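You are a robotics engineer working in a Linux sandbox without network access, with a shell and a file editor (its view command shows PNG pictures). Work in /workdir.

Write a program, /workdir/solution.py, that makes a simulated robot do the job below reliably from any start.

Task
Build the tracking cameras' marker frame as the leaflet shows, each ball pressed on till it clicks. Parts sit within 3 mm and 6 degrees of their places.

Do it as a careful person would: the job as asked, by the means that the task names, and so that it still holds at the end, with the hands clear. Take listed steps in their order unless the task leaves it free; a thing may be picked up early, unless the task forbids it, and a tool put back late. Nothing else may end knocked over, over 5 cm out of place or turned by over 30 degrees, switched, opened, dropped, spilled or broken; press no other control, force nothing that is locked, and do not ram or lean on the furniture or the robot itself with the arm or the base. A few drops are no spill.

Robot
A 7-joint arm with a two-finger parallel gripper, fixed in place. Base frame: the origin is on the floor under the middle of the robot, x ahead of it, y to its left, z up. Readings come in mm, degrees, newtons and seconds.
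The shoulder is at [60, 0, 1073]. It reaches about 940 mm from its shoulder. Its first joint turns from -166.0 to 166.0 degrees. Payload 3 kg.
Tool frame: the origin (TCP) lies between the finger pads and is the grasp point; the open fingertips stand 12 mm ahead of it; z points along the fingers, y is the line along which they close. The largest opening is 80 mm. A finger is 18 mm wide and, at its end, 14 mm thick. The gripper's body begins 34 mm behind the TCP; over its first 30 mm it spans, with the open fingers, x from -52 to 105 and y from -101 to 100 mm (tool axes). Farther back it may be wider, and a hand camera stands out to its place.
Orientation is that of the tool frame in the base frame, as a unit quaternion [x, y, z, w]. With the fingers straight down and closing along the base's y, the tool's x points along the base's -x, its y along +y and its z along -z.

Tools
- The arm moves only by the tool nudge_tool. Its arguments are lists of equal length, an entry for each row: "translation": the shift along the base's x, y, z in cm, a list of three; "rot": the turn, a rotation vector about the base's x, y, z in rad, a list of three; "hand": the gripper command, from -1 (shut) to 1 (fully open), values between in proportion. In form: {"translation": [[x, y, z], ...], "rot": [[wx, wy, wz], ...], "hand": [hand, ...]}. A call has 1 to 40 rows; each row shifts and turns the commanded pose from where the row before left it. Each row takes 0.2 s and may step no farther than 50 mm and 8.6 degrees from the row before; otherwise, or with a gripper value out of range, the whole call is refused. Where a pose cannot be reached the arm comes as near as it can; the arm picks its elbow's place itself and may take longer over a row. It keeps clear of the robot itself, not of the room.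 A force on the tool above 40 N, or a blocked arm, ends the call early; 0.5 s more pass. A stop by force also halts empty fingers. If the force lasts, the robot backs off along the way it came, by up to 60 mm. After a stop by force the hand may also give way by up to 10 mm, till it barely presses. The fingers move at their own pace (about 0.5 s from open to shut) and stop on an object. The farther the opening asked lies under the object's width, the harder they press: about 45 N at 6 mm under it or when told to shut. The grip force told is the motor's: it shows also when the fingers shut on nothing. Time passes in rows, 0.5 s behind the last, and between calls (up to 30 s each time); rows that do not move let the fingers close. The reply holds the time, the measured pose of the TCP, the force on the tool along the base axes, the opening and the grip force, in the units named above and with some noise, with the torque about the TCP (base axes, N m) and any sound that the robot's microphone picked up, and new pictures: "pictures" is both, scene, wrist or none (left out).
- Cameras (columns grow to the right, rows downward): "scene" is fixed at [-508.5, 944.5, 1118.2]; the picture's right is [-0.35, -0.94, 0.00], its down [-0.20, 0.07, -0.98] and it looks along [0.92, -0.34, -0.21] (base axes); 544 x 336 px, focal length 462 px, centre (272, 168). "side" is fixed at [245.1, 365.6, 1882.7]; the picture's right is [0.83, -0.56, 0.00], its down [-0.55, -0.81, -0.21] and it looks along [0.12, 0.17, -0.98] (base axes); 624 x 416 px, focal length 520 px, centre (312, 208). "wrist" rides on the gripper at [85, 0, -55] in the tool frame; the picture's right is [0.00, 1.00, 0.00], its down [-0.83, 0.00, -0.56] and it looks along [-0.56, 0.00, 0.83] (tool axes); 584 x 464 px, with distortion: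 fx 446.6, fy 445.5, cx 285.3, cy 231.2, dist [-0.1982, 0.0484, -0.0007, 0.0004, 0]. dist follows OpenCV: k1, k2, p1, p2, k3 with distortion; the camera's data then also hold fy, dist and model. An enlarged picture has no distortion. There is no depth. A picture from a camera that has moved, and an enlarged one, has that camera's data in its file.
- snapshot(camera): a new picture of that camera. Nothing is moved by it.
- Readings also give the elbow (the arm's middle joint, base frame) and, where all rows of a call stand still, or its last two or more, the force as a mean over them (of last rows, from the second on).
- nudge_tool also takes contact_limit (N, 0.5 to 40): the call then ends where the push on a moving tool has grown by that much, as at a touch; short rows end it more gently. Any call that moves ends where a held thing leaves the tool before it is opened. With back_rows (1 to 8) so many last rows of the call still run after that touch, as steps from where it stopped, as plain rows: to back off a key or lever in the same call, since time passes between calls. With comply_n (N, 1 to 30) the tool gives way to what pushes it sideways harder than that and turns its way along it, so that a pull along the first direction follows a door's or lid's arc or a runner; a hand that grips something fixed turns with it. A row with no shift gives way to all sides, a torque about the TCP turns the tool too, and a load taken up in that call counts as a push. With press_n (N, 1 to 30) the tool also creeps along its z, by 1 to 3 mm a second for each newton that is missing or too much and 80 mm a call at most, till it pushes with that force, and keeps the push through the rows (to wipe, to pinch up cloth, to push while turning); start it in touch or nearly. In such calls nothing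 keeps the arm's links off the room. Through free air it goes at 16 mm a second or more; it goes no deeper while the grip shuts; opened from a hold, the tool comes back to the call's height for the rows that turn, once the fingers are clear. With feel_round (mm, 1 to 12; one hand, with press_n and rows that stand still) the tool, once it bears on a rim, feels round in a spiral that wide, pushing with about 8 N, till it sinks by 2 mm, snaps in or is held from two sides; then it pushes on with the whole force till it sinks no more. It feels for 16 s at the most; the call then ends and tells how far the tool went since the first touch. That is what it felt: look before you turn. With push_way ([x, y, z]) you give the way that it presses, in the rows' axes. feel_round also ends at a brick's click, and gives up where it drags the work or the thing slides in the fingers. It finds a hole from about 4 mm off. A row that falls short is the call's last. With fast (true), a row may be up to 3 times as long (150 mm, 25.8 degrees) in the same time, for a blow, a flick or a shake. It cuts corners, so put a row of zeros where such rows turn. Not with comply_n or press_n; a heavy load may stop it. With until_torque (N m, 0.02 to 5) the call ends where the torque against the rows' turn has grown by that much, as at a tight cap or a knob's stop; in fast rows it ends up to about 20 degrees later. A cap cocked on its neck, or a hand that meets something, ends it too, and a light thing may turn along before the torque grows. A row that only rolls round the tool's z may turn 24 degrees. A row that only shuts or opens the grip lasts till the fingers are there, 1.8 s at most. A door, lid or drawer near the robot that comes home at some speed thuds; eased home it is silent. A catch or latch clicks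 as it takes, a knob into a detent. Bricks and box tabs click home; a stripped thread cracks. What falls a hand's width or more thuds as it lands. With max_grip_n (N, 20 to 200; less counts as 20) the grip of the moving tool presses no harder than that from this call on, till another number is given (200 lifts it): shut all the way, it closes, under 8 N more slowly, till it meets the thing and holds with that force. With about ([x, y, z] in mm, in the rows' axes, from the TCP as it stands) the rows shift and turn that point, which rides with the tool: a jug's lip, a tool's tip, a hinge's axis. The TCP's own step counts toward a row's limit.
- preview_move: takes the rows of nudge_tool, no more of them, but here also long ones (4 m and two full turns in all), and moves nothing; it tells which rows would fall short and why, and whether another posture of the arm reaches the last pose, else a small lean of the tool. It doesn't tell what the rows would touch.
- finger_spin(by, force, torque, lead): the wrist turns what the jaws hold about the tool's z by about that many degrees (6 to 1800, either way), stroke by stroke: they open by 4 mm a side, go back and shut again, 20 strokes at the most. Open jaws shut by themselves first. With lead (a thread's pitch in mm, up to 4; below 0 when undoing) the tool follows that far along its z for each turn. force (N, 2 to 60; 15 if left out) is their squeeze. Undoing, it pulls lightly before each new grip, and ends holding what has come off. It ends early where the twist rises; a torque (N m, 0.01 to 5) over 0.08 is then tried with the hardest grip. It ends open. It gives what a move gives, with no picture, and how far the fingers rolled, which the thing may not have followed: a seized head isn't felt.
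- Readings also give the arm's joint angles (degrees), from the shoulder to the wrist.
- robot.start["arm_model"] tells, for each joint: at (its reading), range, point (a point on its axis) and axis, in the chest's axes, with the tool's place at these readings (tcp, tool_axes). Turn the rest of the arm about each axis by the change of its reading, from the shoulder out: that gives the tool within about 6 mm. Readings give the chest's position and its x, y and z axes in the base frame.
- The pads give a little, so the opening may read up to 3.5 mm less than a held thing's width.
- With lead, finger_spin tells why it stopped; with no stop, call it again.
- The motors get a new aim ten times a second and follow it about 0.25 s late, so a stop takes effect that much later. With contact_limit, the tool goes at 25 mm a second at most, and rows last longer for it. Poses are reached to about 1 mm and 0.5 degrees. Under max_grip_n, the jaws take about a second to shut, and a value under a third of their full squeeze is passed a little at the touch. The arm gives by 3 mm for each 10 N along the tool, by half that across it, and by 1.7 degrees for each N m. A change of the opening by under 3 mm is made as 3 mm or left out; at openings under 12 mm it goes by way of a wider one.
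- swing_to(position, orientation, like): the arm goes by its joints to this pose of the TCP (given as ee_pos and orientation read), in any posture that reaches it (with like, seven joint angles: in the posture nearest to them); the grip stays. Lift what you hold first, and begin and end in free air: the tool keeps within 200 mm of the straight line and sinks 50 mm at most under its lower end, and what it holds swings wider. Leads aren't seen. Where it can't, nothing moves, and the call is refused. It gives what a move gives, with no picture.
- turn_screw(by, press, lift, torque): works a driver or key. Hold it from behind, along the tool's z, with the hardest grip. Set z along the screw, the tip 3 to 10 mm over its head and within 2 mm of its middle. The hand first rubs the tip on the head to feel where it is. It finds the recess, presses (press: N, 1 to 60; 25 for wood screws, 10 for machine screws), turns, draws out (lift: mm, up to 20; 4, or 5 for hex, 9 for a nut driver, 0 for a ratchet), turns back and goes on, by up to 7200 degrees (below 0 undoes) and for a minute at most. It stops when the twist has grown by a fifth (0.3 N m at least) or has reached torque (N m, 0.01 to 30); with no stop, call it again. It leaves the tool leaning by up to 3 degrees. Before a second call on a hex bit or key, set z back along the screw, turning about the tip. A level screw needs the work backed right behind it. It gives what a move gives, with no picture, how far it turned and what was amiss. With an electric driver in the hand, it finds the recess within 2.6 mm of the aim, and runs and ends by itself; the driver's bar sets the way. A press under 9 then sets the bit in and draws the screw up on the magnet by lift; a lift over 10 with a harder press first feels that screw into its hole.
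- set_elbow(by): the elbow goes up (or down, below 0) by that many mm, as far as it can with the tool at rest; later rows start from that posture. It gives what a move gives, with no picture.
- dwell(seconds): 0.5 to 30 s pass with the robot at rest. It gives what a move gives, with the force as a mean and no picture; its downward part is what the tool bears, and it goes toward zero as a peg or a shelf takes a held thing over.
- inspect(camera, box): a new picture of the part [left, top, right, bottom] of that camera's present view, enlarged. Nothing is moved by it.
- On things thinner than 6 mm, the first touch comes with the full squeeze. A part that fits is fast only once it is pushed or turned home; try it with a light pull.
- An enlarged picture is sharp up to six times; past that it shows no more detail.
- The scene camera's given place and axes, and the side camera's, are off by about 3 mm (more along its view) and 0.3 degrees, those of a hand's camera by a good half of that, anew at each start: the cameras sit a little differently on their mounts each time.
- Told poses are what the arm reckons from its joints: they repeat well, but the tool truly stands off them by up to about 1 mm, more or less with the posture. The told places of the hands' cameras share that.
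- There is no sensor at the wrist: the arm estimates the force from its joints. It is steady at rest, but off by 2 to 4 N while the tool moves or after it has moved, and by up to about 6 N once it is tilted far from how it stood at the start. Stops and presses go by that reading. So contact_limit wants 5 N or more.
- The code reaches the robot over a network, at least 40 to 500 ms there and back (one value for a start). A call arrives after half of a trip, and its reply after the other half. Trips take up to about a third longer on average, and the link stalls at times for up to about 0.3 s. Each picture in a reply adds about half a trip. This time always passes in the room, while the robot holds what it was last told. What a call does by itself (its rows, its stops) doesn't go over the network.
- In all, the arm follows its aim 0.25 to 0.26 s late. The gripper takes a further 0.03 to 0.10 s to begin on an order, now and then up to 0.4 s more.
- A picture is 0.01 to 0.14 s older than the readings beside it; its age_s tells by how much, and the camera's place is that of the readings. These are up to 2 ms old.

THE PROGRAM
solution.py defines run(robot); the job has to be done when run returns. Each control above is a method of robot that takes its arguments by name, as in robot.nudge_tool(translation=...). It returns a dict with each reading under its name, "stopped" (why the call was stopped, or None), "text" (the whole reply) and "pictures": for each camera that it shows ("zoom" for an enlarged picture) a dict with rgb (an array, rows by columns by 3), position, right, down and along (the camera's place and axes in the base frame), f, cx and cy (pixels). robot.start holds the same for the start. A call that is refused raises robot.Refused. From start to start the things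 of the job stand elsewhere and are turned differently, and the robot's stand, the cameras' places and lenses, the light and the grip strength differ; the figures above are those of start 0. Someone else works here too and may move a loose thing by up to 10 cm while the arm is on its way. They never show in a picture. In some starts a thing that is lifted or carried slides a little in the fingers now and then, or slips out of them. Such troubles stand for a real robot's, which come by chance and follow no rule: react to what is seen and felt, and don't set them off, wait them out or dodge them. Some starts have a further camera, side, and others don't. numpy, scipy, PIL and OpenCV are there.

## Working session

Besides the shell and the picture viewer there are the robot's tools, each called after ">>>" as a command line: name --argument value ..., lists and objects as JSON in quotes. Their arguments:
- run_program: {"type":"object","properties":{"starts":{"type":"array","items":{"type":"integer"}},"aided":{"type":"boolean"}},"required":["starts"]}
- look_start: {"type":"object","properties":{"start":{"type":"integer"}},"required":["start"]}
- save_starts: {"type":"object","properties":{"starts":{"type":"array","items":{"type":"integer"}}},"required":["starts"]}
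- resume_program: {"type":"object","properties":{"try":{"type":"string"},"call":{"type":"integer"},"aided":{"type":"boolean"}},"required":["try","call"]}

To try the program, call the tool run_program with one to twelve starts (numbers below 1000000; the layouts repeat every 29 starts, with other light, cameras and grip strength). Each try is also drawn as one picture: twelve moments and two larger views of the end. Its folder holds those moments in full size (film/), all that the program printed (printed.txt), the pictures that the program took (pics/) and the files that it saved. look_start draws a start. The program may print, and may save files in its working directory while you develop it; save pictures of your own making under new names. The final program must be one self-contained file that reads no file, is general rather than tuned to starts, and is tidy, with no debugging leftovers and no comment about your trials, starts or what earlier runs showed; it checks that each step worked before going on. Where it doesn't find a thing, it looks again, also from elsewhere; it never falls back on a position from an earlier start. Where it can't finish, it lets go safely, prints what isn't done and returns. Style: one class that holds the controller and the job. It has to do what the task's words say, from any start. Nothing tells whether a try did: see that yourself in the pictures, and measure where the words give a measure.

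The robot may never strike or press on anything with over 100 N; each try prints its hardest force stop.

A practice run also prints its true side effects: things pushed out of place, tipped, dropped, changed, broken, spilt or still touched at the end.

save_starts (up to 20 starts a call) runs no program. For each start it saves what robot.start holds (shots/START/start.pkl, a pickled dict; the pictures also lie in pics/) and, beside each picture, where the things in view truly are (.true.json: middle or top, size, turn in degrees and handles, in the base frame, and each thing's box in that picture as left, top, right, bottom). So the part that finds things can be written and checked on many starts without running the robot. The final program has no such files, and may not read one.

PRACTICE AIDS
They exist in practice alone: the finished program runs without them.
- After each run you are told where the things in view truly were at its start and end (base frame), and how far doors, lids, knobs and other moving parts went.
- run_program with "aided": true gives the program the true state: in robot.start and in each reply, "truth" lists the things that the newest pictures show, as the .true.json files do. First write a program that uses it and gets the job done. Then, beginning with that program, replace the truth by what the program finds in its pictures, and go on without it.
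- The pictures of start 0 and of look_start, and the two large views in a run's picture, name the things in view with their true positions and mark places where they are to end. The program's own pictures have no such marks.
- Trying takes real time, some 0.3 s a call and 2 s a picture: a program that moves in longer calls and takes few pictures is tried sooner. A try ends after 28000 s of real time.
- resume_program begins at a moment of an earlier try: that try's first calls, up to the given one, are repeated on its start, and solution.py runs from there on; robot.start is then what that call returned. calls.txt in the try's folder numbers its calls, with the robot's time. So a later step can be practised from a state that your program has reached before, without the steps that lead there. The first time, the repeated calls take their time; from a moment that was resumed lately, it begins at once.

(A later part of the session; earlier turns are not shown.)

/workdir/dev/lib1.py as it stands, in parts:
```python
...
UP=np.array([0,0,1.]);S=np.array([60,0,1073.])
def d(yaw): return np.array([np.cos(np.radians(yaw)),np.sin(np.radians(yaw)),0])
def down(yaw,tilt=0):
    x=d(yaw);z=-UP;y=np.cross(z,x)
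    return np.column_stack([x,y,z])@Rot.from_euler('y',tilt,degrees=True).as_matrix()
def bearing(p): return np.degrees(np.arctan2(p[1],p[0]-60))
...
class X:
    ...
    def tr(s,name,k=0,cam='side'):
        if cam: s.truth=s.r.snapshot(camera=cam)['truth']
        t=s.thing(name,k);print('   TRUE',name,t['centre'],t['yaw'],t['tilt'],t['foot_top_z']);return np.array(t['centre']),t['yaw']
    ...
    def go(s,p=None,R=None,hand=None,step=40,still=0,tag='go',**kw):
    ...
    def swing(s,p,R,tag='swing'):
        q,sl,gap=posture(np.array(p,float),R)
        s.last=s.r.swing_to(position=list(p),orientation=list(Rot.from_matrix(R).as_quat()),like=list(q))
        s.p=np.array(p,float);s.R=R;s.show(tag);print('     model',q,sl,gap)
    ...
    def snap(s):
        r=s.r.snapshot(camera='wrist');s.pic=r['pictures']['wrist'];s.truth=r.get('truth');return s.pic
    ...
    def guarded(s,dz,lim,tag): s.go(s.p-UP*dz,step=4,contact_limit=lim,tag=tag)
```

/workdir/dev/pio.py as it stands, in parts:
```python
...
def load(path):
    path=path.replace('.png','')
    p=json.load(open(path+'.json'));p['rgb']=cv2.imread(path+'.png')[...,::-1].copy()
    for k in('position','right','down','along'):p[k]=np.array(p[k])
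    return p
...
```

View /workdir/tmp/a.png

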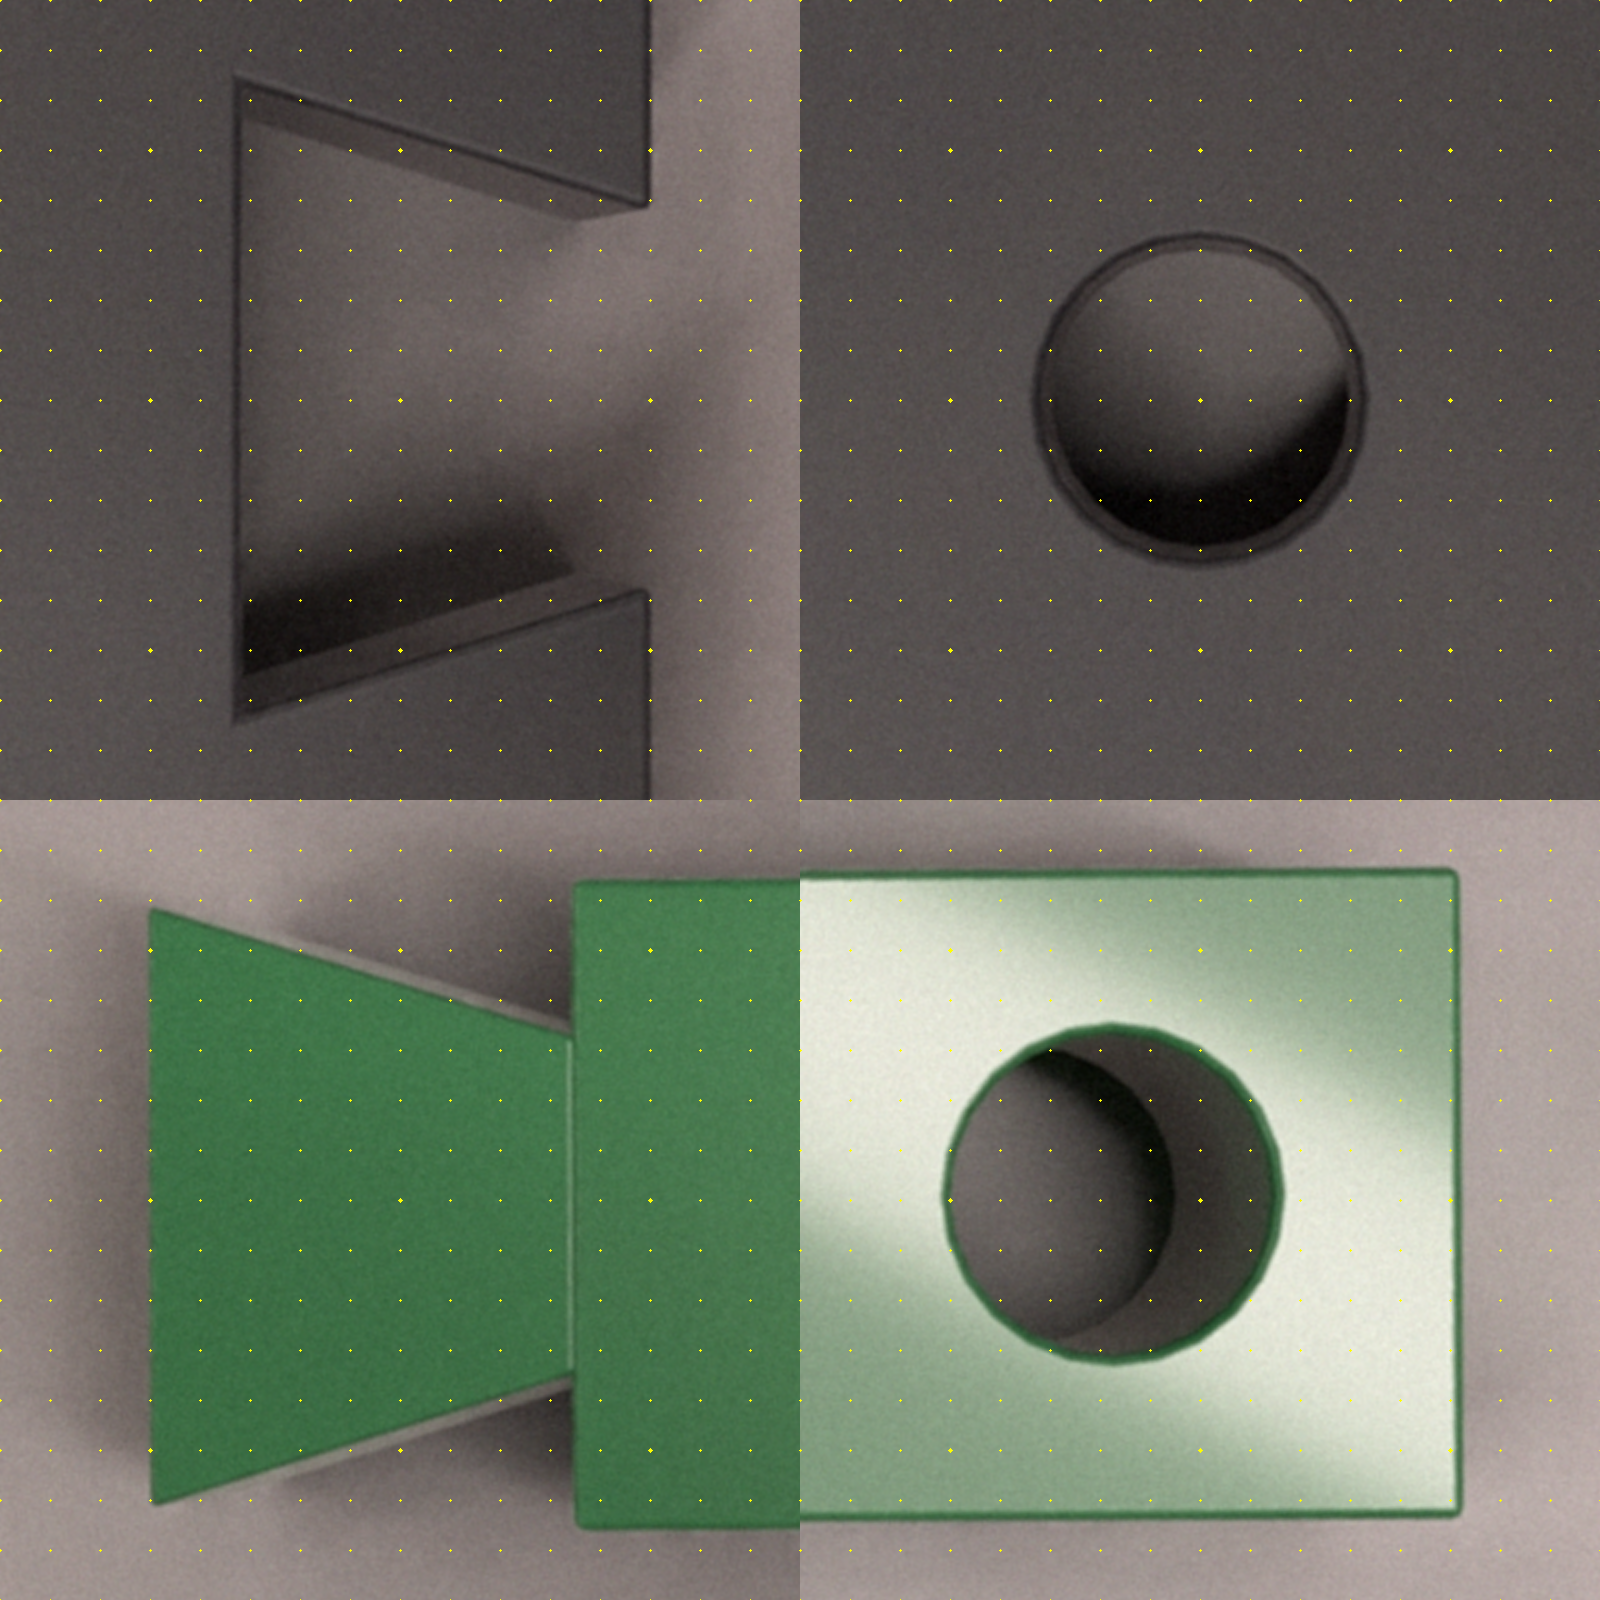

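```bash
cd /workdir; tail -12 runs/008_start1/calls.txt; cat > dev/e5.py <<'E'
def run(robot):
    x=X(robot);x.hand=-1
    for k in range(9):
        x.go(x.p-UP*1,still=2,tag='push');print(x.last['mean force'],[(t['name'],t['foot_top_z']) for t in robot.snapshot(camera='wrist')['truth'] if t['name'] in('marker ball','blue post')][:2])
    print(x.last['text'])
    x.go(x.p+UP*8,still=2);x.go(x.p+UP*2,still=2);x.snap();print([(t['name'],t['foot_top_z']) for t in x.truth])
E
cat dev/lib1.py dev/e5.py > solution.py
```

```text
96 123.7 s nudge_tool
97 124.7 s nudge_tool
98 124.8 s snapshot
99 125.0 s inspect
100 127.0 s nudge_tool
101 127.1 s snapshot
102 144.4 s nudge_tool
103 144.5 s snapshot
104 147.1 s nudge_tool
105 147.9 s nudge_tool
106 148.1 s snapshot
107 148.3 s inspect
```

>>> resume_program --try "008_start1" --call 100 --aided true

```text
start 1: the program crashed; ended at 143 s after 21 calls; force stops 1, the hardest at 40 N; side effects: mk green ball is still touched; picture: runs/009_start1/film.png
truly, at the start (base frame, mm): corner block middle [473.0, 378.0, 784.0], turned 56.0 degrees; red arm middle [279.0, 519.0, 784.0], turned 147.0 degrees; green arm middle [485.0, 516.0, 784.0], turned -48.0 degrees; green post middle [689.0, 343.0, 823.0], turned -10.0 degrees; blue post middle [743.0, 334.0, 838.0], turned -10.0 degrees; red post middle [633.0, 116.0, 805.0], turned 73.0 degrees; marker ball middle [787.0, 265.0, 811.0], turned -10.0 degrees; marker ball middle [733.0, 275.0, 811.0], turned -10.0 degrees; marker ball middle [679.0, 284.0, 811.0], turned -10.0 degrees; marker holder middle [738.0, 304.0, 788.0], turned -10.0 degrees
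truly, at the end (base frame, mm): corner block middle [471.0, 377.0, 784.0], turned 59.0 degrees; red arm middle [541.0, 461.0, 795.0], turned 46.0 degrees; green arm middle [486.0, 518.0, 784.0], turned -48.0 degrees; green post middle [689.0, 343.0, 823.0], turned -10.0 degrees; blue post middle [471.0, 377.0, 838.0], turned -1.0 degrees; red post middle [633.0, 116.0, 805.0], turned 73.0 degrees; marker ball middle [471.0, 377.0, 906.0], turned -10.0 degrees; marker ball middle [733.0, 275.0, 811.0], turned -10.0 degrees; marker ball middle [679.0, 284.0, 811.0], turned -10.0 degrees; charging plug middle [594.0, 577.0, 778.0], turned 141.0 degrees; marker holder middle [738.0, 304.0, 788.0], turned -10.0 degrees; black charging lead middle [828.0, 604.0, 777.0]; leaflet middle [434.0, 824.0, 907.0], turned -60.0 degrees
90.0, 921.0])]
push t 134.1 err [0.1 0.1 4.6] [ 0.22 -0.13  0.  ] pos [471.3, 376.8, 908.6] F [1.2, -0.5, 10.9] w 22.9 34.1 q [ 36  15   7 125  -3  40  55] {}
[1.07, -0.48, 10.93] [('blue post', [778.0, 895.0]), ('marker ball', [890.0, 920.0])]
push t 135.5 err [0.3 0.5 5.6] [ 0.21 -0.25  0.  ] pos [471.5, 377.2, 908.6] F [0.5, -0.5, 12.3] w 22.9 33.7 q [ 36  15   7 125  -3  40  55] {}
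[0.53, -0.4, 12.26] [('blue post', [778.0, 895.0]), ('marker ball', [890.0, 920.0])]
push t 137.0 err [0.7 1.1 6.8] [ 0.32 -0.26  0.  ] pos [471.9, 377.8, 908.8] F [0.9, 0.1, 15.0] w 22.9 34.1 q [ 36  15   7 125  -3  40  55] {}
[0.83, 0.02, 15.07] [('blue post', [778.0, 895.0]), ('marker ball', [890.0, 920.0])]
push t 138.5 err [0.4 0.8 6.8] [ 0.09 -0.24  0.  ] pos [471.6, 377.5, 907.8] F [0.1, -1.0, 14.1] w 22.9 34.1 q [ 36  15   7 125  -3  40  55] {'heard': 'snap'}
[0.12, -1.03, 14.3] [('blue post', [778.0, 895.0]), ('marker ball', [889.0, 920.0])]
push t 139.9 err [0.4 0.9 7.8] [ 0.21 -0.25  0.  ] pos [471.6, 377.6, 907.8] F [0.3, -1.2, 15.7] w 22.9 33.5 q [ 36  15   7 125  -3  40  55] {}
[0.21, -1.19, 15.75] [('blue post', [778.0, 895.0]), ('marker ball', [889.0, 920.0])]
time: 139.9
ee_pos: [471.6, 377.6, 907.8]
orientation: [0.087, 0.996, 0.001, 0.002]
contact_force: [0.3, -1.2, 15.7]
mean force: [0.21, -1.19, 15.75]
wrist_torque: [0.05, 0.38, -0.01]
grip_width: 22.9
finger_force: 33.5
joint angles: [35.5, 15.1, 7.0, 125.2, -3.1, 39.6, 54.7]
elbow: [186.0, 102.1, 1357.2]
joints allow a turn about the tool's z of: [70.0, -300.0]
chest position: [-0.3, -0.3, 1072.9]
chest axes: [[1.0, 0.0, 0.0003], [0.0, 1.0, 0.0002], [-0.0003, -0.0002, 1.0]]
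stops so far: 1, the hardest at 40 N
go t 141.4 err [-0.4 -0.1 -0.3] [ 0.11 -0.01  0.  ] pos [470.8, 376.6, 907.7] F [2.1, -0.3, 0.3] w 22.9 33.7 q [ 35  15   7 126  -3  40  55] {}
go t 142.7 err [-0.6 -0.2 -0.6] [ 0.11 -0.01  0.  ] pos [470.6, 376.5, 909.4] F [2.2, 0.8, -0.4] w 22.9 33.9 q [ 35  15   7 125  -3  40  54] {}
Traceback (most recent call last):
  File "solution.py", line 71, in run
    x.go(x.p+UP*8,still=2);x.go(x.p+UP*2,still=2);x.snap();print([(t['name'],t['foot_top_z']) for t in x.truth])
                                                                             ~^^^^^^^^^^^^^^
KeyError: 'foot_top_z'
```

```bash
cd /workdir; cat > dev/e6.py <<'E'
def run(robot):
    x=X(robot)
    def drag(name,along,tilt,dist,press):
        c,y=x.tr(name);x.go(hand=-1)
        az=bearing(c);R=down(az+355,tilt)
        x.swing(c-d(az)*150+UP*150,R);c,y=x.tr(name)
        P=c+d(y)*along+UP*10;R=down(bearing(P)+355,tilt);tip=R@np.array([-8,0,11])
        x.go(P-tip+UP*12,R);x.snap()
        x.guarded(16,6,'touch');x.snap()
        if press:
            x.go(x.p-d(az)*dist,step=4,press_n=press,push_way=[0,0,-1],tag='drag')
        else:
            x.go(x.p-UP*1.5,still=2,tag='press');x.go(x.p-d(az)*dist,step=4,contact_limit=15,tag='drag')
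        x.snap();x.go(x.p+UP*60-d(az)*40,still=2);x.tr(name)
    drag('green arm',-25,35,60,0)
    drag('green arm',25,30,60,4)
    drag('red arm',50,25,50,0)
E
cat dev/lib1.py dev/e6.py > solution.py
```

```text
(no output)
```

>>> run_program --starts '[6]' --aided true

```text
start 6: the program ran to its end; ended at 57 s after 38 calls; force stops 0; side effects: none; picture: runs/010_start6/film.png
truly, at the start (base frame, mm): corner block middle [753.0, 325.0, 784.0], turned 95.0 degrees; red arm middle [753.0, 530.0, 784.0], turned -107.0 degrees; green arm middle [894.0, 303.0, 784.0], turned -73.0 degrees; green post middle [769.0, 65.0, 823.0], turned -73.0 degrees; blue post middle [785.0, 12.0, 838.0], turned -73.0 degrees; red post middle [851.0, 144.0, 805.0], turned 56.0 degrees; marker ball middle [743.0, -57.0, 811.0], turned -73.0 degrees; marker ball middle [728.0, -5.0, 811.0], turned -73.0 degrees; marker ball middle [712.0, 48.0, 811.0], turned -73.0 degrees
truly, at the end (base frame, mm): corner block middle [753.0, 325.0, 784.0], turned 95.0 degrees; red arm middle [727.0, 507.0, 784.0], turned -110.0 degrees; green arm middle [825.0, 280.0, 784.0], turned -70.0 degrees; green post middle [769.0, 65.0, 823.0], turned -73.0 degrees; blue post middle [785.0, 12.0, 838.0], turned -73.0 degrees; red post middle [851.0, 144.0, 805.0], turned 56.0 degrees; marker ball middle [743.0, -57.0, 811.0], turned -73.0 degrees; marker ball middle [728.0, -5.0, 811.0], turned -73.0 degrees; marker ball middle [712.0, 48.0, 811.0], turned -73.0 degrees; leaflet middle [1068.0, 484.0, 907.0], turned -89.0 degrees; marker holder middle [756.0, 4.0, 788.0], turned -73.0 degrees; charging plug middle [1028.0, 187.0, 778.0], turned 96.0 degrees
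2  115  -15   10 -162] {}
     model [  19.3    26.52    0.    114.75  -12.87    9.02 -163.82] 199.80706086119142 4.834264738187811e-13
   TRUE green arm [855.0, 294.0, 784.0] -50.0 0 [774.0, 794.0]
go t 28.7 err [-0.26 -0.39 -0.63] [-0.04 -0.01  0.18] pos [872.2, 274.8, 818.9] F [0.6, 1.0, -1.6] w 0.0 22.9 q [  15   67    5   60  -15   23 -166] {}
touch t 31.3 err [ 0.44 -0.09  5.17] [-0.01 -0.26  0.19] pos [872.9, 275.1, 808.7] F [0.1, 2.1, 1.5] w 0.0 22.8 q [  15   68    5   59  -15   23 -166] {'stopped in row 4': "the force on the tool changed by as much as was asked; the commanded pose now lies on the row's line, as far along as the tool got"}
drag t 36.0 err [-0.62 -0.49 -2.8 ] [0. 0. 0.] pos [816.0, 253.8, 805.9] F [0.7, 1.3, 0.8] w 0.0 22.2 q [  15   56    2   84  -18   11 -161] {}
go t 38.4 err [0.22 0.37 1.5 ] [0. 0. 0.] pos [778.7, 240.3, 867.4] F [1.4, -0.3, -0.8] w 0.0 22.1 q [  14   42    3   98  -20   10 -160] {}
   TRUE green arm [825.0, 280.0, 784.0] -70.0 0 [774.0, 794.0]
   TRUE red arm [753.0, 530.0, 784.0] -107.0 0 [774.0, 794.0]
go t 40.8 err [0.22 0.27 1.3 ] [0. 0. 0.] pos [778.7, 240.2, 867.2] F [1.3, -0.3, -0.7] w 0.0 22.8 q [  14   42    3   98  -19   10 -160] {}
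swing t 42.5 err [-0.15 -0.78  1.  ] [ 0.04 -0.25 -0.06] pos [633.7, 438.1, 935.0] F [1.8, 1.4, 0.7] w 0.0 22.2 q [  35   30    2  106  -10   19 -167] {}
     model [  37.27   30.18    0.    105.95   -6.3    19.05 -169.63] 163.46756423422084 1.7291884895862136e-08
   TRUE red arm [753.0, 530.0, 784.0] -107.0 0 [774.0, 794.0]
go t 45.2 err [-0.83 -0.3  -0.15] [ 0.13  0.16 -0.1 ] pos [739.8, 483.2, 819.2] F [0.9, -1.4, 0.1] w 0.0 23.2 q [  33   62    4   67  -10   26 -168] {}
touch t 48.0 err [0.97 0.1  5.15] [ 0.16  0.03 -0.08] pos [741.6, 483.6, 808.5] F [0.5, 0.5, -0.5] w 0.0 22.3 q [  33   64    4   66  -10   26 -168] {'stopped in row 4': "the force on the tool changed by as much as was asked; the commanded pose now lies on the row's line, as far along as the tool got"}
press t 50.1 err [-0.2 -0.3  1.4] [0. 0. 0.] pos [741.4, 483.3, 808.4] F [0.0, 0.0, 2.1] w 0.0 22.9 q [  33   64    4   66  -10   26 -168] {}
drag t 53.7 err [-0.78  0.27  1.5 ] [ 0.05 -0.1  -0.11] pos [701.1, 453.5, 808.5] F [1.4, 0.5, 3.3] w 0.0 23.0 q [  33   54    3   85  -12   16 -166] {}
go t 56.1 err [-1.61 -0.03 -0.6 ] [-0.03  0.11  0.01] pos [668.5, 428.9, 866.4] F [0.7, 0.4, -1.3] w 0.0 22.8 q [  31   41    4   99  -13   15 -165] {}
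   TRUE red arm [727.0, 507.0, 784.0] -110.0 0 [774.0, 794.0]
```

```bash
cd /workdir; ls; ls dev runs; cat dev/lib1.py; cat dev/pio.py; cat plan.py; cat mont.py
```

```text
dev
mont.py
ov.py
pics
plan.py
runs
shots
solution.py
start0
tmp
dev:
e1.py
e2.py
e3.py
e4.py
e5.py
e6.py
lib0.py
lib1.py
m1.py
pio.py

runs:
003_start2
004_start28
005_start24
006_start8
007_start1
008_start1
009_start1
010_start6
import numpy as np, cv2, pickle, time
from scipy.spatial.transform import Rotation as Rot
np.set_printoptions(precision=2,suppress=True,linewidth=160)
UP=np.array([0,0,1.]);S=np.array([60,0,1073.])
def d(yaw): return np.array([np.cos(np.radians(yaw)),np.sin(np.radians(yaw)),0])
def down(yaw,tilt=0):
    x=d(yaw);z=-UP;y=np.cross(z,x)
    return np.column_stack([x,y,z])@Rot.from_euler('y',tilt,degrees=True).as_matrix()
def bearing(p): return np.degrees(np.arctan2(p[1],p[0]-60))
def unit(v): return v/np.linalg.norm(v,axis=-1,keepdims=True)
def posture(p,R):
    L1,L2=np.hypot(316,82.5),np.hypot(384,82.5);a1,a2=np.arctan2(82.5,316),np.arctan2(82.5,384)
    z=R[...,2];dot=lambda a,b:(a*b).sum(-1,keepdims=True)
    F=p-207*z-S;o=unit(F*[1,1,0]);o=unit(o-dot(o,z)*z)
    for _ in range(15):
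        W=F-88*o;h=np.hypot(W[...,:1],W[...,1:2]);D=np.hypot(h,W[...,2:]);u=W*[1,1,0]/h
        b=np.arccos(np.clip((D*D-L1*L1-L2*L2)/(2*L1*L2),-1,1))
        j2=np.arctan2(h,W[...,2:])-np.arctan2(L2*np.sin(b),L1+L2*np.cos(b))-a1;j4=b+a1+a2
        f=u*np.sin(j2+j4)+UP*np.cos(j2+j4);n=unit(f-dot(f,z)*z);gap=np.linalg.norm(n-o,axis=-1);o=unit(o+n)
    bend=u*np.cos(j2+j4)-UP*np.sin(j2+j4)
    j5=np.arctan2(dot(np.cross(bend,z),f),dot(bend,z));j6=np.arccos(dot(f,z))
    j7=np.arctan2(dot(np.cross(-o,R[...,0]),z),dot(-o,R[...,0]));j7=(j7+np.radians(225))%(2*np.pi)-np.radians(225)
    return np.degrees(np.concatenate([np.arctan2(u[...,1:2],u[...,:1]),j2,0*j2,j4,j5,j6,j7],-1)),L1+L2-D[...,0],gap
class X:
    def __init__(s,robot):
        s.r=robot;s.last=robot.start;s.hand=1.0;s.sync();s.truth=s.last.get('truth');s.t0=time.time()
    def thing(s,name,k=0): return [t for t in s.truth if t['name']==name][k]
    def tr(s,name,k=0,cam='side'):
        if cam: s.truth=s.r.snapshot(camera=cam)['truth']
        t=s.thing(name,k);print('   TRUE',name,t['centre'],t['yaw'],t['tilt'],t['foot_top_z']);return np.array(t['centre']),t['yaw']
    def show(s,tag):
        l=s.last;R=Rot.from_quat(l['orientation']).as_matrix()
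        if 'truth' in l: s.truth=l['truth'] or s.truth
        print(tag,'t',l['time'],'err',np.array(l['ee_pos'])-s.p,np.degrees(Rot.from_matrix(R@s.R.T).as_rotvec()),'pos',l['ee_pos'],'F',l['contact_force'],'w',l['grip_width'],l['finger_force'],'q',np.round(l['joint angles']).astype(int),{k:v for k,v in l.items() if k not in s.r.start and not k.startswith(('joints','mean'))})
    def go(s,p=None,R=None,hand=None,step=40,still=0,tag='go',**kw):
        p=s.p if p is None else np.array(p,float);R=s.R if R is None else R
        if hand is not None:s.hand=hand
        rv=Rot.from_matrix(R@s.R.T).as_rotvec();dd=p-s.p
        n=int(max(np.ceil(np.linalg.norm(dd)/step),np.ceil(np.linalg.norm(rv)/0.14),1))
        kw.setdefault('pictures','none')
        s.last=s.r.nudge_tool(translation=[list(dd/n/10)]*n+[[0,0,0]]*still,rot=[list(rv/n)]*n+[[0,0,0]]*still,hand=[s.hand]*(n+still),**kw)
        s.p=p;s.R=R;s.show(tag)
        if s.last['stopped'] or 'out of reach' in s.last['text'] or 'press_n' in kw: s.sync()
        return s.last
    def swing(s,p,R,tag='swing'):
        q,sl,gap=posture(np.array(p,float),R)
        s.last=s.r.swing_to(position=list(p),orientation=list(Rot.from_matrix(R).as_quat()),like=list(q))
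        s.p=np.array(p,float);s.R=R;s.show(tag);print('     model',q,sl,gap)
    def sync(s):
        s.p=np.array(s.last['ee_pos']);s.R=Rot.from_quat(s.last['orientation']).as_matrix()
    def snap(s):
        r=s.r.snapshot(camera='wrist');s.pic=r['pictures']['wrist'];s.truth=r.get('truth');return s.pic
    def zoom(s,P,half,cam='wrist'):
        c=s.pic if cam=='wrist' else s.r.start['pictures'][cam]
        d=np.array(P)-c['position'];z=d@c['along'];x=d@c['right']/z;y=d@c['down']/z
        k=1
        if 'dist' in c: r2=x*x+y*y;k=1+c['dist'][0]*r2+c['dist'][1]*r2*r2
        u=x*k*c['f']+c['cx'];v=y*k*c['f']+c['cy'];h=half/z*c['f']
        H,W=c['rgb'].shape[:2]
        box=[int(max(0,u-h*1.25)),int(max(0,v-h)),int(min(W,u+h*1.25)),int(min(H,v+h))]
        return s.r.inspect(camera=cam,box=box)['pictures']['zoom']
    def over(s,P,dist,yaw,tilt=34):
        R=down(yaw,tilt);along=R@np.array([-0.56,0,0.83]);cam=np.array(P)-along*dist
        s.swing(cam-R@np.array([85,0,-55]),R);s.snap()
    def guarded(s,dz,lim,tag): s.go(s.p-UP*dz,step=4,contact_limit=lim,tag=tag)
import json,cv2,numpy as np
def load(path):
    path=path.replace('.png','')
    p=json.load(open(path+'.json'));p['rgb']=cv2.imread(path+'.png')[...,::-1].copy()
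    for k in('position','right','down','along'):p[k]=np.array(p[k])
    return p
def proj(p,P):
    d=P-p['position'];z=d@p['along'];x=d@p['right']/z;y=d@p['down']/z
    if 'dist' in p:
        k1,k2,p1,p2,k3=p['dist'];r2=x*x+y*y;k=1+k1*r2+k2*r2*r2
        x,y=x*k+2*p1*x*y+p2*(r2+2*x*x),y*k+p1*(r2+2*y*y)+2*p2*x*y
    return np.stack([x*p['f']+p['cx'],y*p.get('fy',p['f'])+p['cy']],-1)
def rect(p,o,ex,ey,w,h,k):
    X,Y=np.meshgrid((np.arange(int(w*k))+.5)/k-w/2,h/2-(np.arange(int(h*k))+.5)/k)
    uv=proj(p,np.array(o)+X[...,None]*ex+Y[...,None]*ey).astype('f4')
    return cv2.remap(p['rgb'][...,::-1],uv[...,0],uv[...,1],cv2.INTER_CUBIC)
import pickle,json,glob,numpy as np,cv2
from mont import mont
def truth(s):
    th={}
    for f in glob.glob(f'shots/{s%29}/pics/*.true.json'):
        for t in json.load(open(f))['things']:
            th[(t['name'],tuple(t['centre']))]=t
    return list(th.values())
if __name__=='__main__':
  ims=[]
  for s in range(29):
    d=pickle.load(open(f'shots/{s}/start.pkl','rb'));p=d['pictures']['side'];T=truth(s)
    c=np.mean([t['centre'][:2] for t in T if t['name'] in('corner block','red arm','blue post')],0)
    az=np.arctan2(c[1],c[0]-60);v=np.array([np.cos(az),np.sin(az)]);u=np.array([v[1],-v[0]])
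    k=1.8;W,H=620,380
    X,Y=np.meshgrid((np.arange(W)-W/2)*k,(H*0.62-np.arange(H))*k)
    P=np.dstack([c[0]+X*u[0]+Y*v[0],c[1]+X*u[1]+Y*v[1],np.full(X.shape,774.)])-p['position']
    z=P@p['along'];im=cv2.remap(p['rgb'][...,::-1],(P@p['right']/z*p['f']+p['cx']).astype('f4'),(P@p['down']/z*p['f']+p['cy']).astype('f4'),cv2.INTER_CUBIC)
    px=lambda q:(int((q-c)@u/k+W/2),int(H*0.62-(q-c)@v/k))
    cv2.circle(im,px(np.array([60,0])),int(790/k),(0,255,255),1)
    for t in T:
        q=np.array(t['centre'][:2]);a=np.radians(t['yaw']);e=np.array([np.cos(a),np.sin(a)]);n=np.array([-e[1],e[0]])
        cv2.polylines(im,[np.array([px(q+i*e*t['size'][0]/2+j*n*t['size'][1]/2) for i,j in((1,1),(1,-1),(-1,-1),(-1,1))])],True,(255,0,255),1)
        if t['name']=='corner block':
            cv2.line(im,px(q),px(q+190*e),(0,0,255),1);cv2.line(im,px(q),px(q+150*n),(0,255,0),1)
    cv2.putText(im,str(s),(5,20),0,0.7,(0,255,255),2);ims.append(im)
  mont(ims[:15],'tmp/a.png',3);mont(ims[15:],'tmp/b.png',3)
import sys,cv2,numpy as np
def mont(files,out,cols=3,scale=1.0):
    ims=[cv2.imread(f) if isinstance(f,str) else f for f in files]
    ims=[cv2.resize(i,None,fx=scale,fy=scale,interpolation=cv2.INTER_AREA if scale<1 else cv2.INTER_CUBIC) for i in ims]
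    h=max(i.shape[0] for i in ims);w=max(i.shape[1] for i in ims)
    rows=(len(ims)+cols-1)//cols
    M=np.zeros((rows*h,cols*w,3),np.uint8)
    for k,i in enumerate(ims):
        r,c=divmod(k,cols);M[r*h:r*h+i.shape[0],c*w:c*w+i.shape[1]]=i
        if isinstance(files[k],str):
            cv2.putText(M,'/'.join(files[k].split('/')[-3:]),(c*w+3,r*h+12),0,0.4,(0,255,255),1)
    cv2.imwrite(out,M)
if __name__=='__main__':
    mont(sys.argv[4:],sys.argv[1],int(sys.argv[2]),float(sys.argv[3]))
```

```bash
cd /workdir; cat shots/0/pics/*wrist*.true.json | head -150; cat shots/0/pics/000_wrist.json; ls shots/0/pics
```

```text
{"time_s": 0.0, "things": [{"name": "corner block", "centre": [337.0, 597.0, 784.0], "size": [80.0, 80.0, 20.0], "yaw": -24.0, "tilt": 0, "foot_top_z": [774.0, 794.0], "box": [351, 318, 444, 388]}, {"name": "red arm", "centre": [214.0, 697.0, 784.0], "size": [166.0, 26.0, 20.0], "yaw": -82.0, "tilt": 0, "foot_top_z": [774.0, 794.0], "box": [425, 256, 576, 302]}, {"name": "green arm", "centre": [396.0, 721.0, 784.0], "size": [126.0, 26.0, 20.0], "yaw": -33.0, "tilt": 0, "foot_top_z": [774.0, 794.0], "box": [436, 345, 518, 413]}, {"name": "green post", "centre": [530.0, 498.0, 823.0], "size": [17.0, 17.0, 87.0], "yaw": -61.0, "tilt": 0, "foot_top_z": [780.0, 867.0], "box": [304, 441, 319, 490]}, {"name": "blue post", "centre": [557.0, 450.0, 838.0], "size": [17.0, 17.0, 117.0], "yaw": -61.0, "tilt": 0, "foot_top_z": [780.0, 897.0], "box": [272, 451, 284, 490]}, {"name": "red post", "centre": [641.0, 303.0, 805.0], "size": [17.0, 17.0, 62.0], "yaw": -98.0, "tilt": 0, "foot_top_z": [774.0, 836.0], "box": [183, 461, 198, 488]}, {"name": "marker ball", "centre": [531.0, 373.0, 811.0], "size": [25.0, 25.0, 30.0], "yaw": -61.0, "tilt": 0, "foot_top_z": [796.0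, 826.0], "box": [216, 441, 234, 464]}, {"name": "marker ball", "centre": [504.0, 421.0, 811.0], "size": [25.0, 25.0, 30.0], "yaw": -61.0, "tilt": 0, "foot_top_z": [796.0, 826.0], "box": [248, 433, 266, 456]}, {"name": "marker ball", "centre": [477.0, 469.0, 811.0], "size": [25.0, 25.0, 30.0], "yaw": -61.0, "tilt": 0, "foot_top_z": [796.0, 826.0], "box": [283, 424, 301, 447]}]}{"position": [-89.9, 461.9, 1142.6], "right": [-0.0004, 1.0, 0.002], "down": [0.8265, -0.0008, 0.5631], "along": [0.5631, 0.0018, -0.8265], "f": 446.6, "cx": 285.3, "cy": 231.2, "fy": 445.5, "dist": [-0.1982, 0.0484, -0.0007, 0.0004, 0], "model": "radial", "age_s": 0.032}000_scene.json
000_scene.png
000_scene.true.json
000_side.json
000_side.png
000_side.true.json
000_wrist.json
000_wrist.png
000_wrist.true.json
```

View /workdir/start0/pics/000_wrist.png

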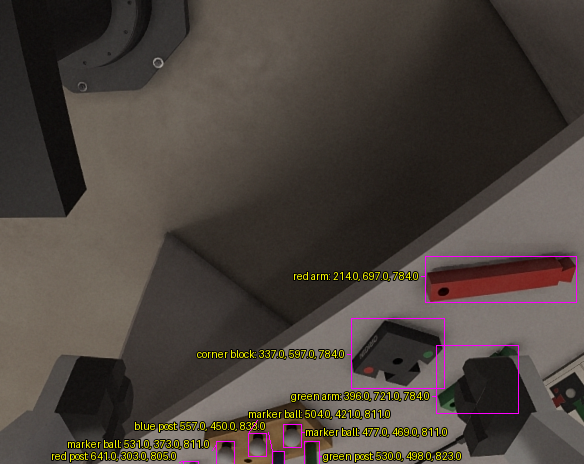

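```bash
cd /workdir; python3 plan.py; cat runs/010_start6/printed.txt | head -30 | cut -c1-260; python3 -c "
import pickle
d=pickle.load(open('shots/0/start.pkl','rb'))
for k,v in d.items():
    if k!='pictures': print(k, str(v)[:1500])
"
```

```text
   TRUE green arm [894.0, 303.0, 784.0] -73.0 0 [774.0, 794.0]
go t 2.0 err [0. 0. 0.] [0. 0. 0.] pos [337.4, 348.3, 1082.9] F [0.1, 0.0, -0.1] w 0.0 23.1 q [ 51 -18   0 136   0  62  51] {}
swing t 8.0 err [ 0.38 -0.48 -0.6 ] [ 0.   -0.11 -0.02] pos [753.4, 251.3, 933.4] F [0.1, 1.4, 0.4] w 0.0 23.3 q [  16   32    2  107  -25    6 -154] {}
     model [  18.24   32.27    0.    107.41  -19.33    5.68 -158.07] 169.2878081802528 8.741904837807691e-16
   TRUE green arm [894.0, 303.0, 784.0] -73.0 0 [774.0, 794.0]
go t 10.8 err [-0.22  0.22  0.5 ] [ 0.02 -0.04 -0.18] pos [886.7, 327.2, 820.1] F [1.3, -0.2, 0.8] w 0.0 22.7 q [  18   77    8   43  -19   25 -164] {}
touch t 13.3 err [-0.32 -0.08  5.2 ] [ 0.02 -0.04 -0.18] pos [886.6, 326.9, 808.8] F [0.7, 0.0, 2.4] w 0.0 23.0 q [  18   79    8   41  -19   26 -165] {'stopped in row 4': "the force on the tool changed by as much as was asked; the commanded pose now lies on t
press t 15.5 err [0.4 0.  1.5] [0. 0. 0.] pos [887.0, 326.9, 808.8] F [0.6, -0.3, 4.0] w 0.0 22.7 q [  18   80    8   41  -19   26 -165] {}
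drag t 19.4 err [-0.21 -0.51  1.5 ] [ 0.11 -0.24  0.15] pos [830.0, 305.9, 808.8] F [3.1, 1.7, 3.7] w 0.0 22.8 q [  18   61    3   75  -23    9 -156] {}
go t 21.8 err [-0.31 -0.65 -0.1 ] [ 0.02 -0.11 -0.  ] pos [792.3, 292.1, 867.2] F [1.2, 0.9, -0.7] w 0.0 21.8 q [  18   47    2   92  -26    7 -153] {}
   TRUE green arm [855.0, 294.0, 784.0] -50.0 0 [774.0, 794.0]
   TRUE green arm [855.0, 294.0, 784.0] -50.0 0 [774.0, 794.0]
go t 24.2 err [-0.21 -0.65  0.  ] [ 0.02 -0.11 -0.  ] pos [792.4, 292.1, 867.3] F [1.2, 0.8, -0.6] w 0.0 22.8 q [  18   47    2   92  -26    7 -153] {}
swing t 26.0 err [ 0.09 -0.57  0.4 ] [-0.07  0.04  0.04] pos [714.4, 241.4, 934.4] F [0.9, -0.3, 0.2] w 0.0 22.6 q [  17   26    2  115  -15   10 -162] {}
     model [  19.3    26.52    0.    114.75  -12.87    9.02 -163.82] 199.80706086119142 4.834264738187811e-13
   TRUE green arm [855.0, 294.0, 784.0] -50.0 0 [774.0, 794.0]
go t 28.7 err [-0.26 -0.39 -0.63] [-0.04 -0.01  0.18] pos [872.2, 274.8, 818.9] F [0.6, 1.0, -1.6] w 0.0 22.9 q [  15   67    5   60  -15   23 -166] {}
touch t 31.3 err [ 0.44 -0.09  5.17] [-0.01 -0.26  0.19] pos [872.9, 275.1, 808.7] F [0.1, 2.1, 1.5] w 0.0 22.8 q [  15   68    5   59  -15   23 -166] {'stopped in row 4': "the force on the tool changed by as much as was asked; the commanded pose now lies on t
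drag t 36.0 err [-0.62 -0.49 -2.8 ] [0. 0. 0.] pos [816.0, 253.8, 805.9] F [0.7, 1.3, 0.8] w 0.0 22.2 q [  15   56    2   84  -18   11 -161] {}
go t 38.4 err [0.22 0.37 1.5 ] [0. 0. 0.] pos [778.7, 240.3, 867.4] F [1.4, -0.3, -0.8] w 0.0 22.1 q [  14   42    3   98  -20   10 -160] {}
   TRUE green arm [825.0, 280.0, 784.0] -70.0 0 [774.0, 794.0]
   TRUE red arm [753.0, 530.0, 784.0] -107.0 0 [774.0, 794.0]
go t 40.8 err [0.22 0.27 1.3 ] [0. 0. 0.] pos [778.7, 240.2, 867.2] F [1.3, -0.3, -0.7] w 0.0 22.8 q [  14   42    3   98  -19   10 -160] {}
swing t 42.5 err [-0.15 -0.78  1.  ] [ 0.04 -0.25 -0.06] pos [633.7, 438.1, 935.0] F [1.8, 1.4, 0.7] w 0.0 22.2 q [  35   30    2  106  -10   19 -167] {}
     model [  37.27   30.18    0.    105.95   -6.3    19.05 -169.63] 163.46756423422084 1.7291884895862136e-08
   TRUE red arm [753.0, 530.0, 784.0] -107.0 0 [774.0, 794.0]
go t 45.2 err [-0.83 -0.3  -0.15] [ 0.13  0.16 -0.1 ] pos [739.8, 483.2, 819.2] F [0.9, -1.4, 0.1] w 0.0 23.2 q [  33   62    4   67  -10   26 -168] {}
touch t 48.0 err [0.97 0.1  5.15] [ 0.16  0.03 -0.08] pos [741.6, 483.6, 808.5] F [0.5, 0.5, -0.5] w 0.0 22.3 q [  33   64    4   66  -10   26 -168] {'stopped in row 4': "the force on the tool changed by as much as was asked; the commanded pose now lies on the
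press t 50.1 err [-0.2 -0.3  1.4] [0. 0. 0.] pos [741.4, 483.3, 808.4] F [0.0, 0.0, 2.1] w 0.0 22.9 q [  33   64    4   66  -10   26 -168] {}
drag t 53.7 err [-0.78  0.27  1.5 ] [ 0.05 -0.1  -0.11] pos [701.1, 453.5, 808.5] F [1.4, 0.5, 3.3] w 0.0 23.0 q [  33   54    3   85  -12   16 -166] {}
stopped None
text time: 0.0
ee_pos: [-5.0, 461.8, 1086.7]
orientation: [-0.001, 1.0, 0.0, 0.0]
contact_force: [0.0, 0.0, 0.0]
wrist_torque: [0.0, 0.0, 0.0]
grip_width: 79.9
finger_force: 0.0
joint angles: [49.5, -21.0, 44.7, 131.9, 16.3, 64.3, 85.0]
elbow: [-22.0, -6.9, 1389.1]
chest position: [-0.0, 0.0, 1072.9]
chest axes: [[1.0, 0.0, 0.0], [0.0, 1.0, 0.0], [0.0, 0.0, 1.0]]
time 0.0
ee_pos [-5.0, 461.8, 1086.7]
orientation [-0.001, 1.0, 0.0, 0.0]
contact_force [0.0, 0.0, 0.0]
wrist_torque [0.0, 0.0, 0.0]
grip_width 79.9
finger_force 0.0
joint angles [49.5, -21.0, 44.7, 131.9, 16.3, 64.3, 85.0]
elbow [-22.0, -6.9, 1389.1]
chest position [-0.0, 0.0, 1072.9]
chest axes [[1.0, 0.0, 0.0], [0.0, 1.0, 0.0], [0.0, 0.0, 1.0]]
arm_model {'at': [49.54, -20.97, 44.7, 131.88, 16.25, 64.31, 85.02], 'range': [[-164.0, 164.0], [-99.0, 99.0], [-164.0, 164.0], [6.0, 174.0], [-164.0, 164.0], [-33.0, 179.0], [-209.0, 119.0]], 'point': [[60.0, 0.0, 0.0], [60.0, 0.0, 0.0], [-13.4, -86.1, 295.1], [-22.0, -6.7, 316.1], [-12.4, 374.2, 220.8], [-12.4, 374.2, 220.8], [-4.9, 461.8, 113.7]], 'axis': [[0.0, 0.0, 1.0], [-0.7608, 0.649, 0.0], [-0.2323, -0.2723, 0.9337], [-0.967, -0.0385, -0.2518], [0.0773, 0.8976, -0.4339], [-0.9963, 0.086, 0.0004], [-0.0004, -0.0004, -1.0]], 'slides': [False, False, False, False, False, False, False], 'tcp': [-4.9, 461.8, 13.7], 'tool_axes': [[-1.0, -0.0009, 0.0004], [-0.0009, 1.0, -0.0004], [-0.0004, -0.0004, -1.0]]}
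```

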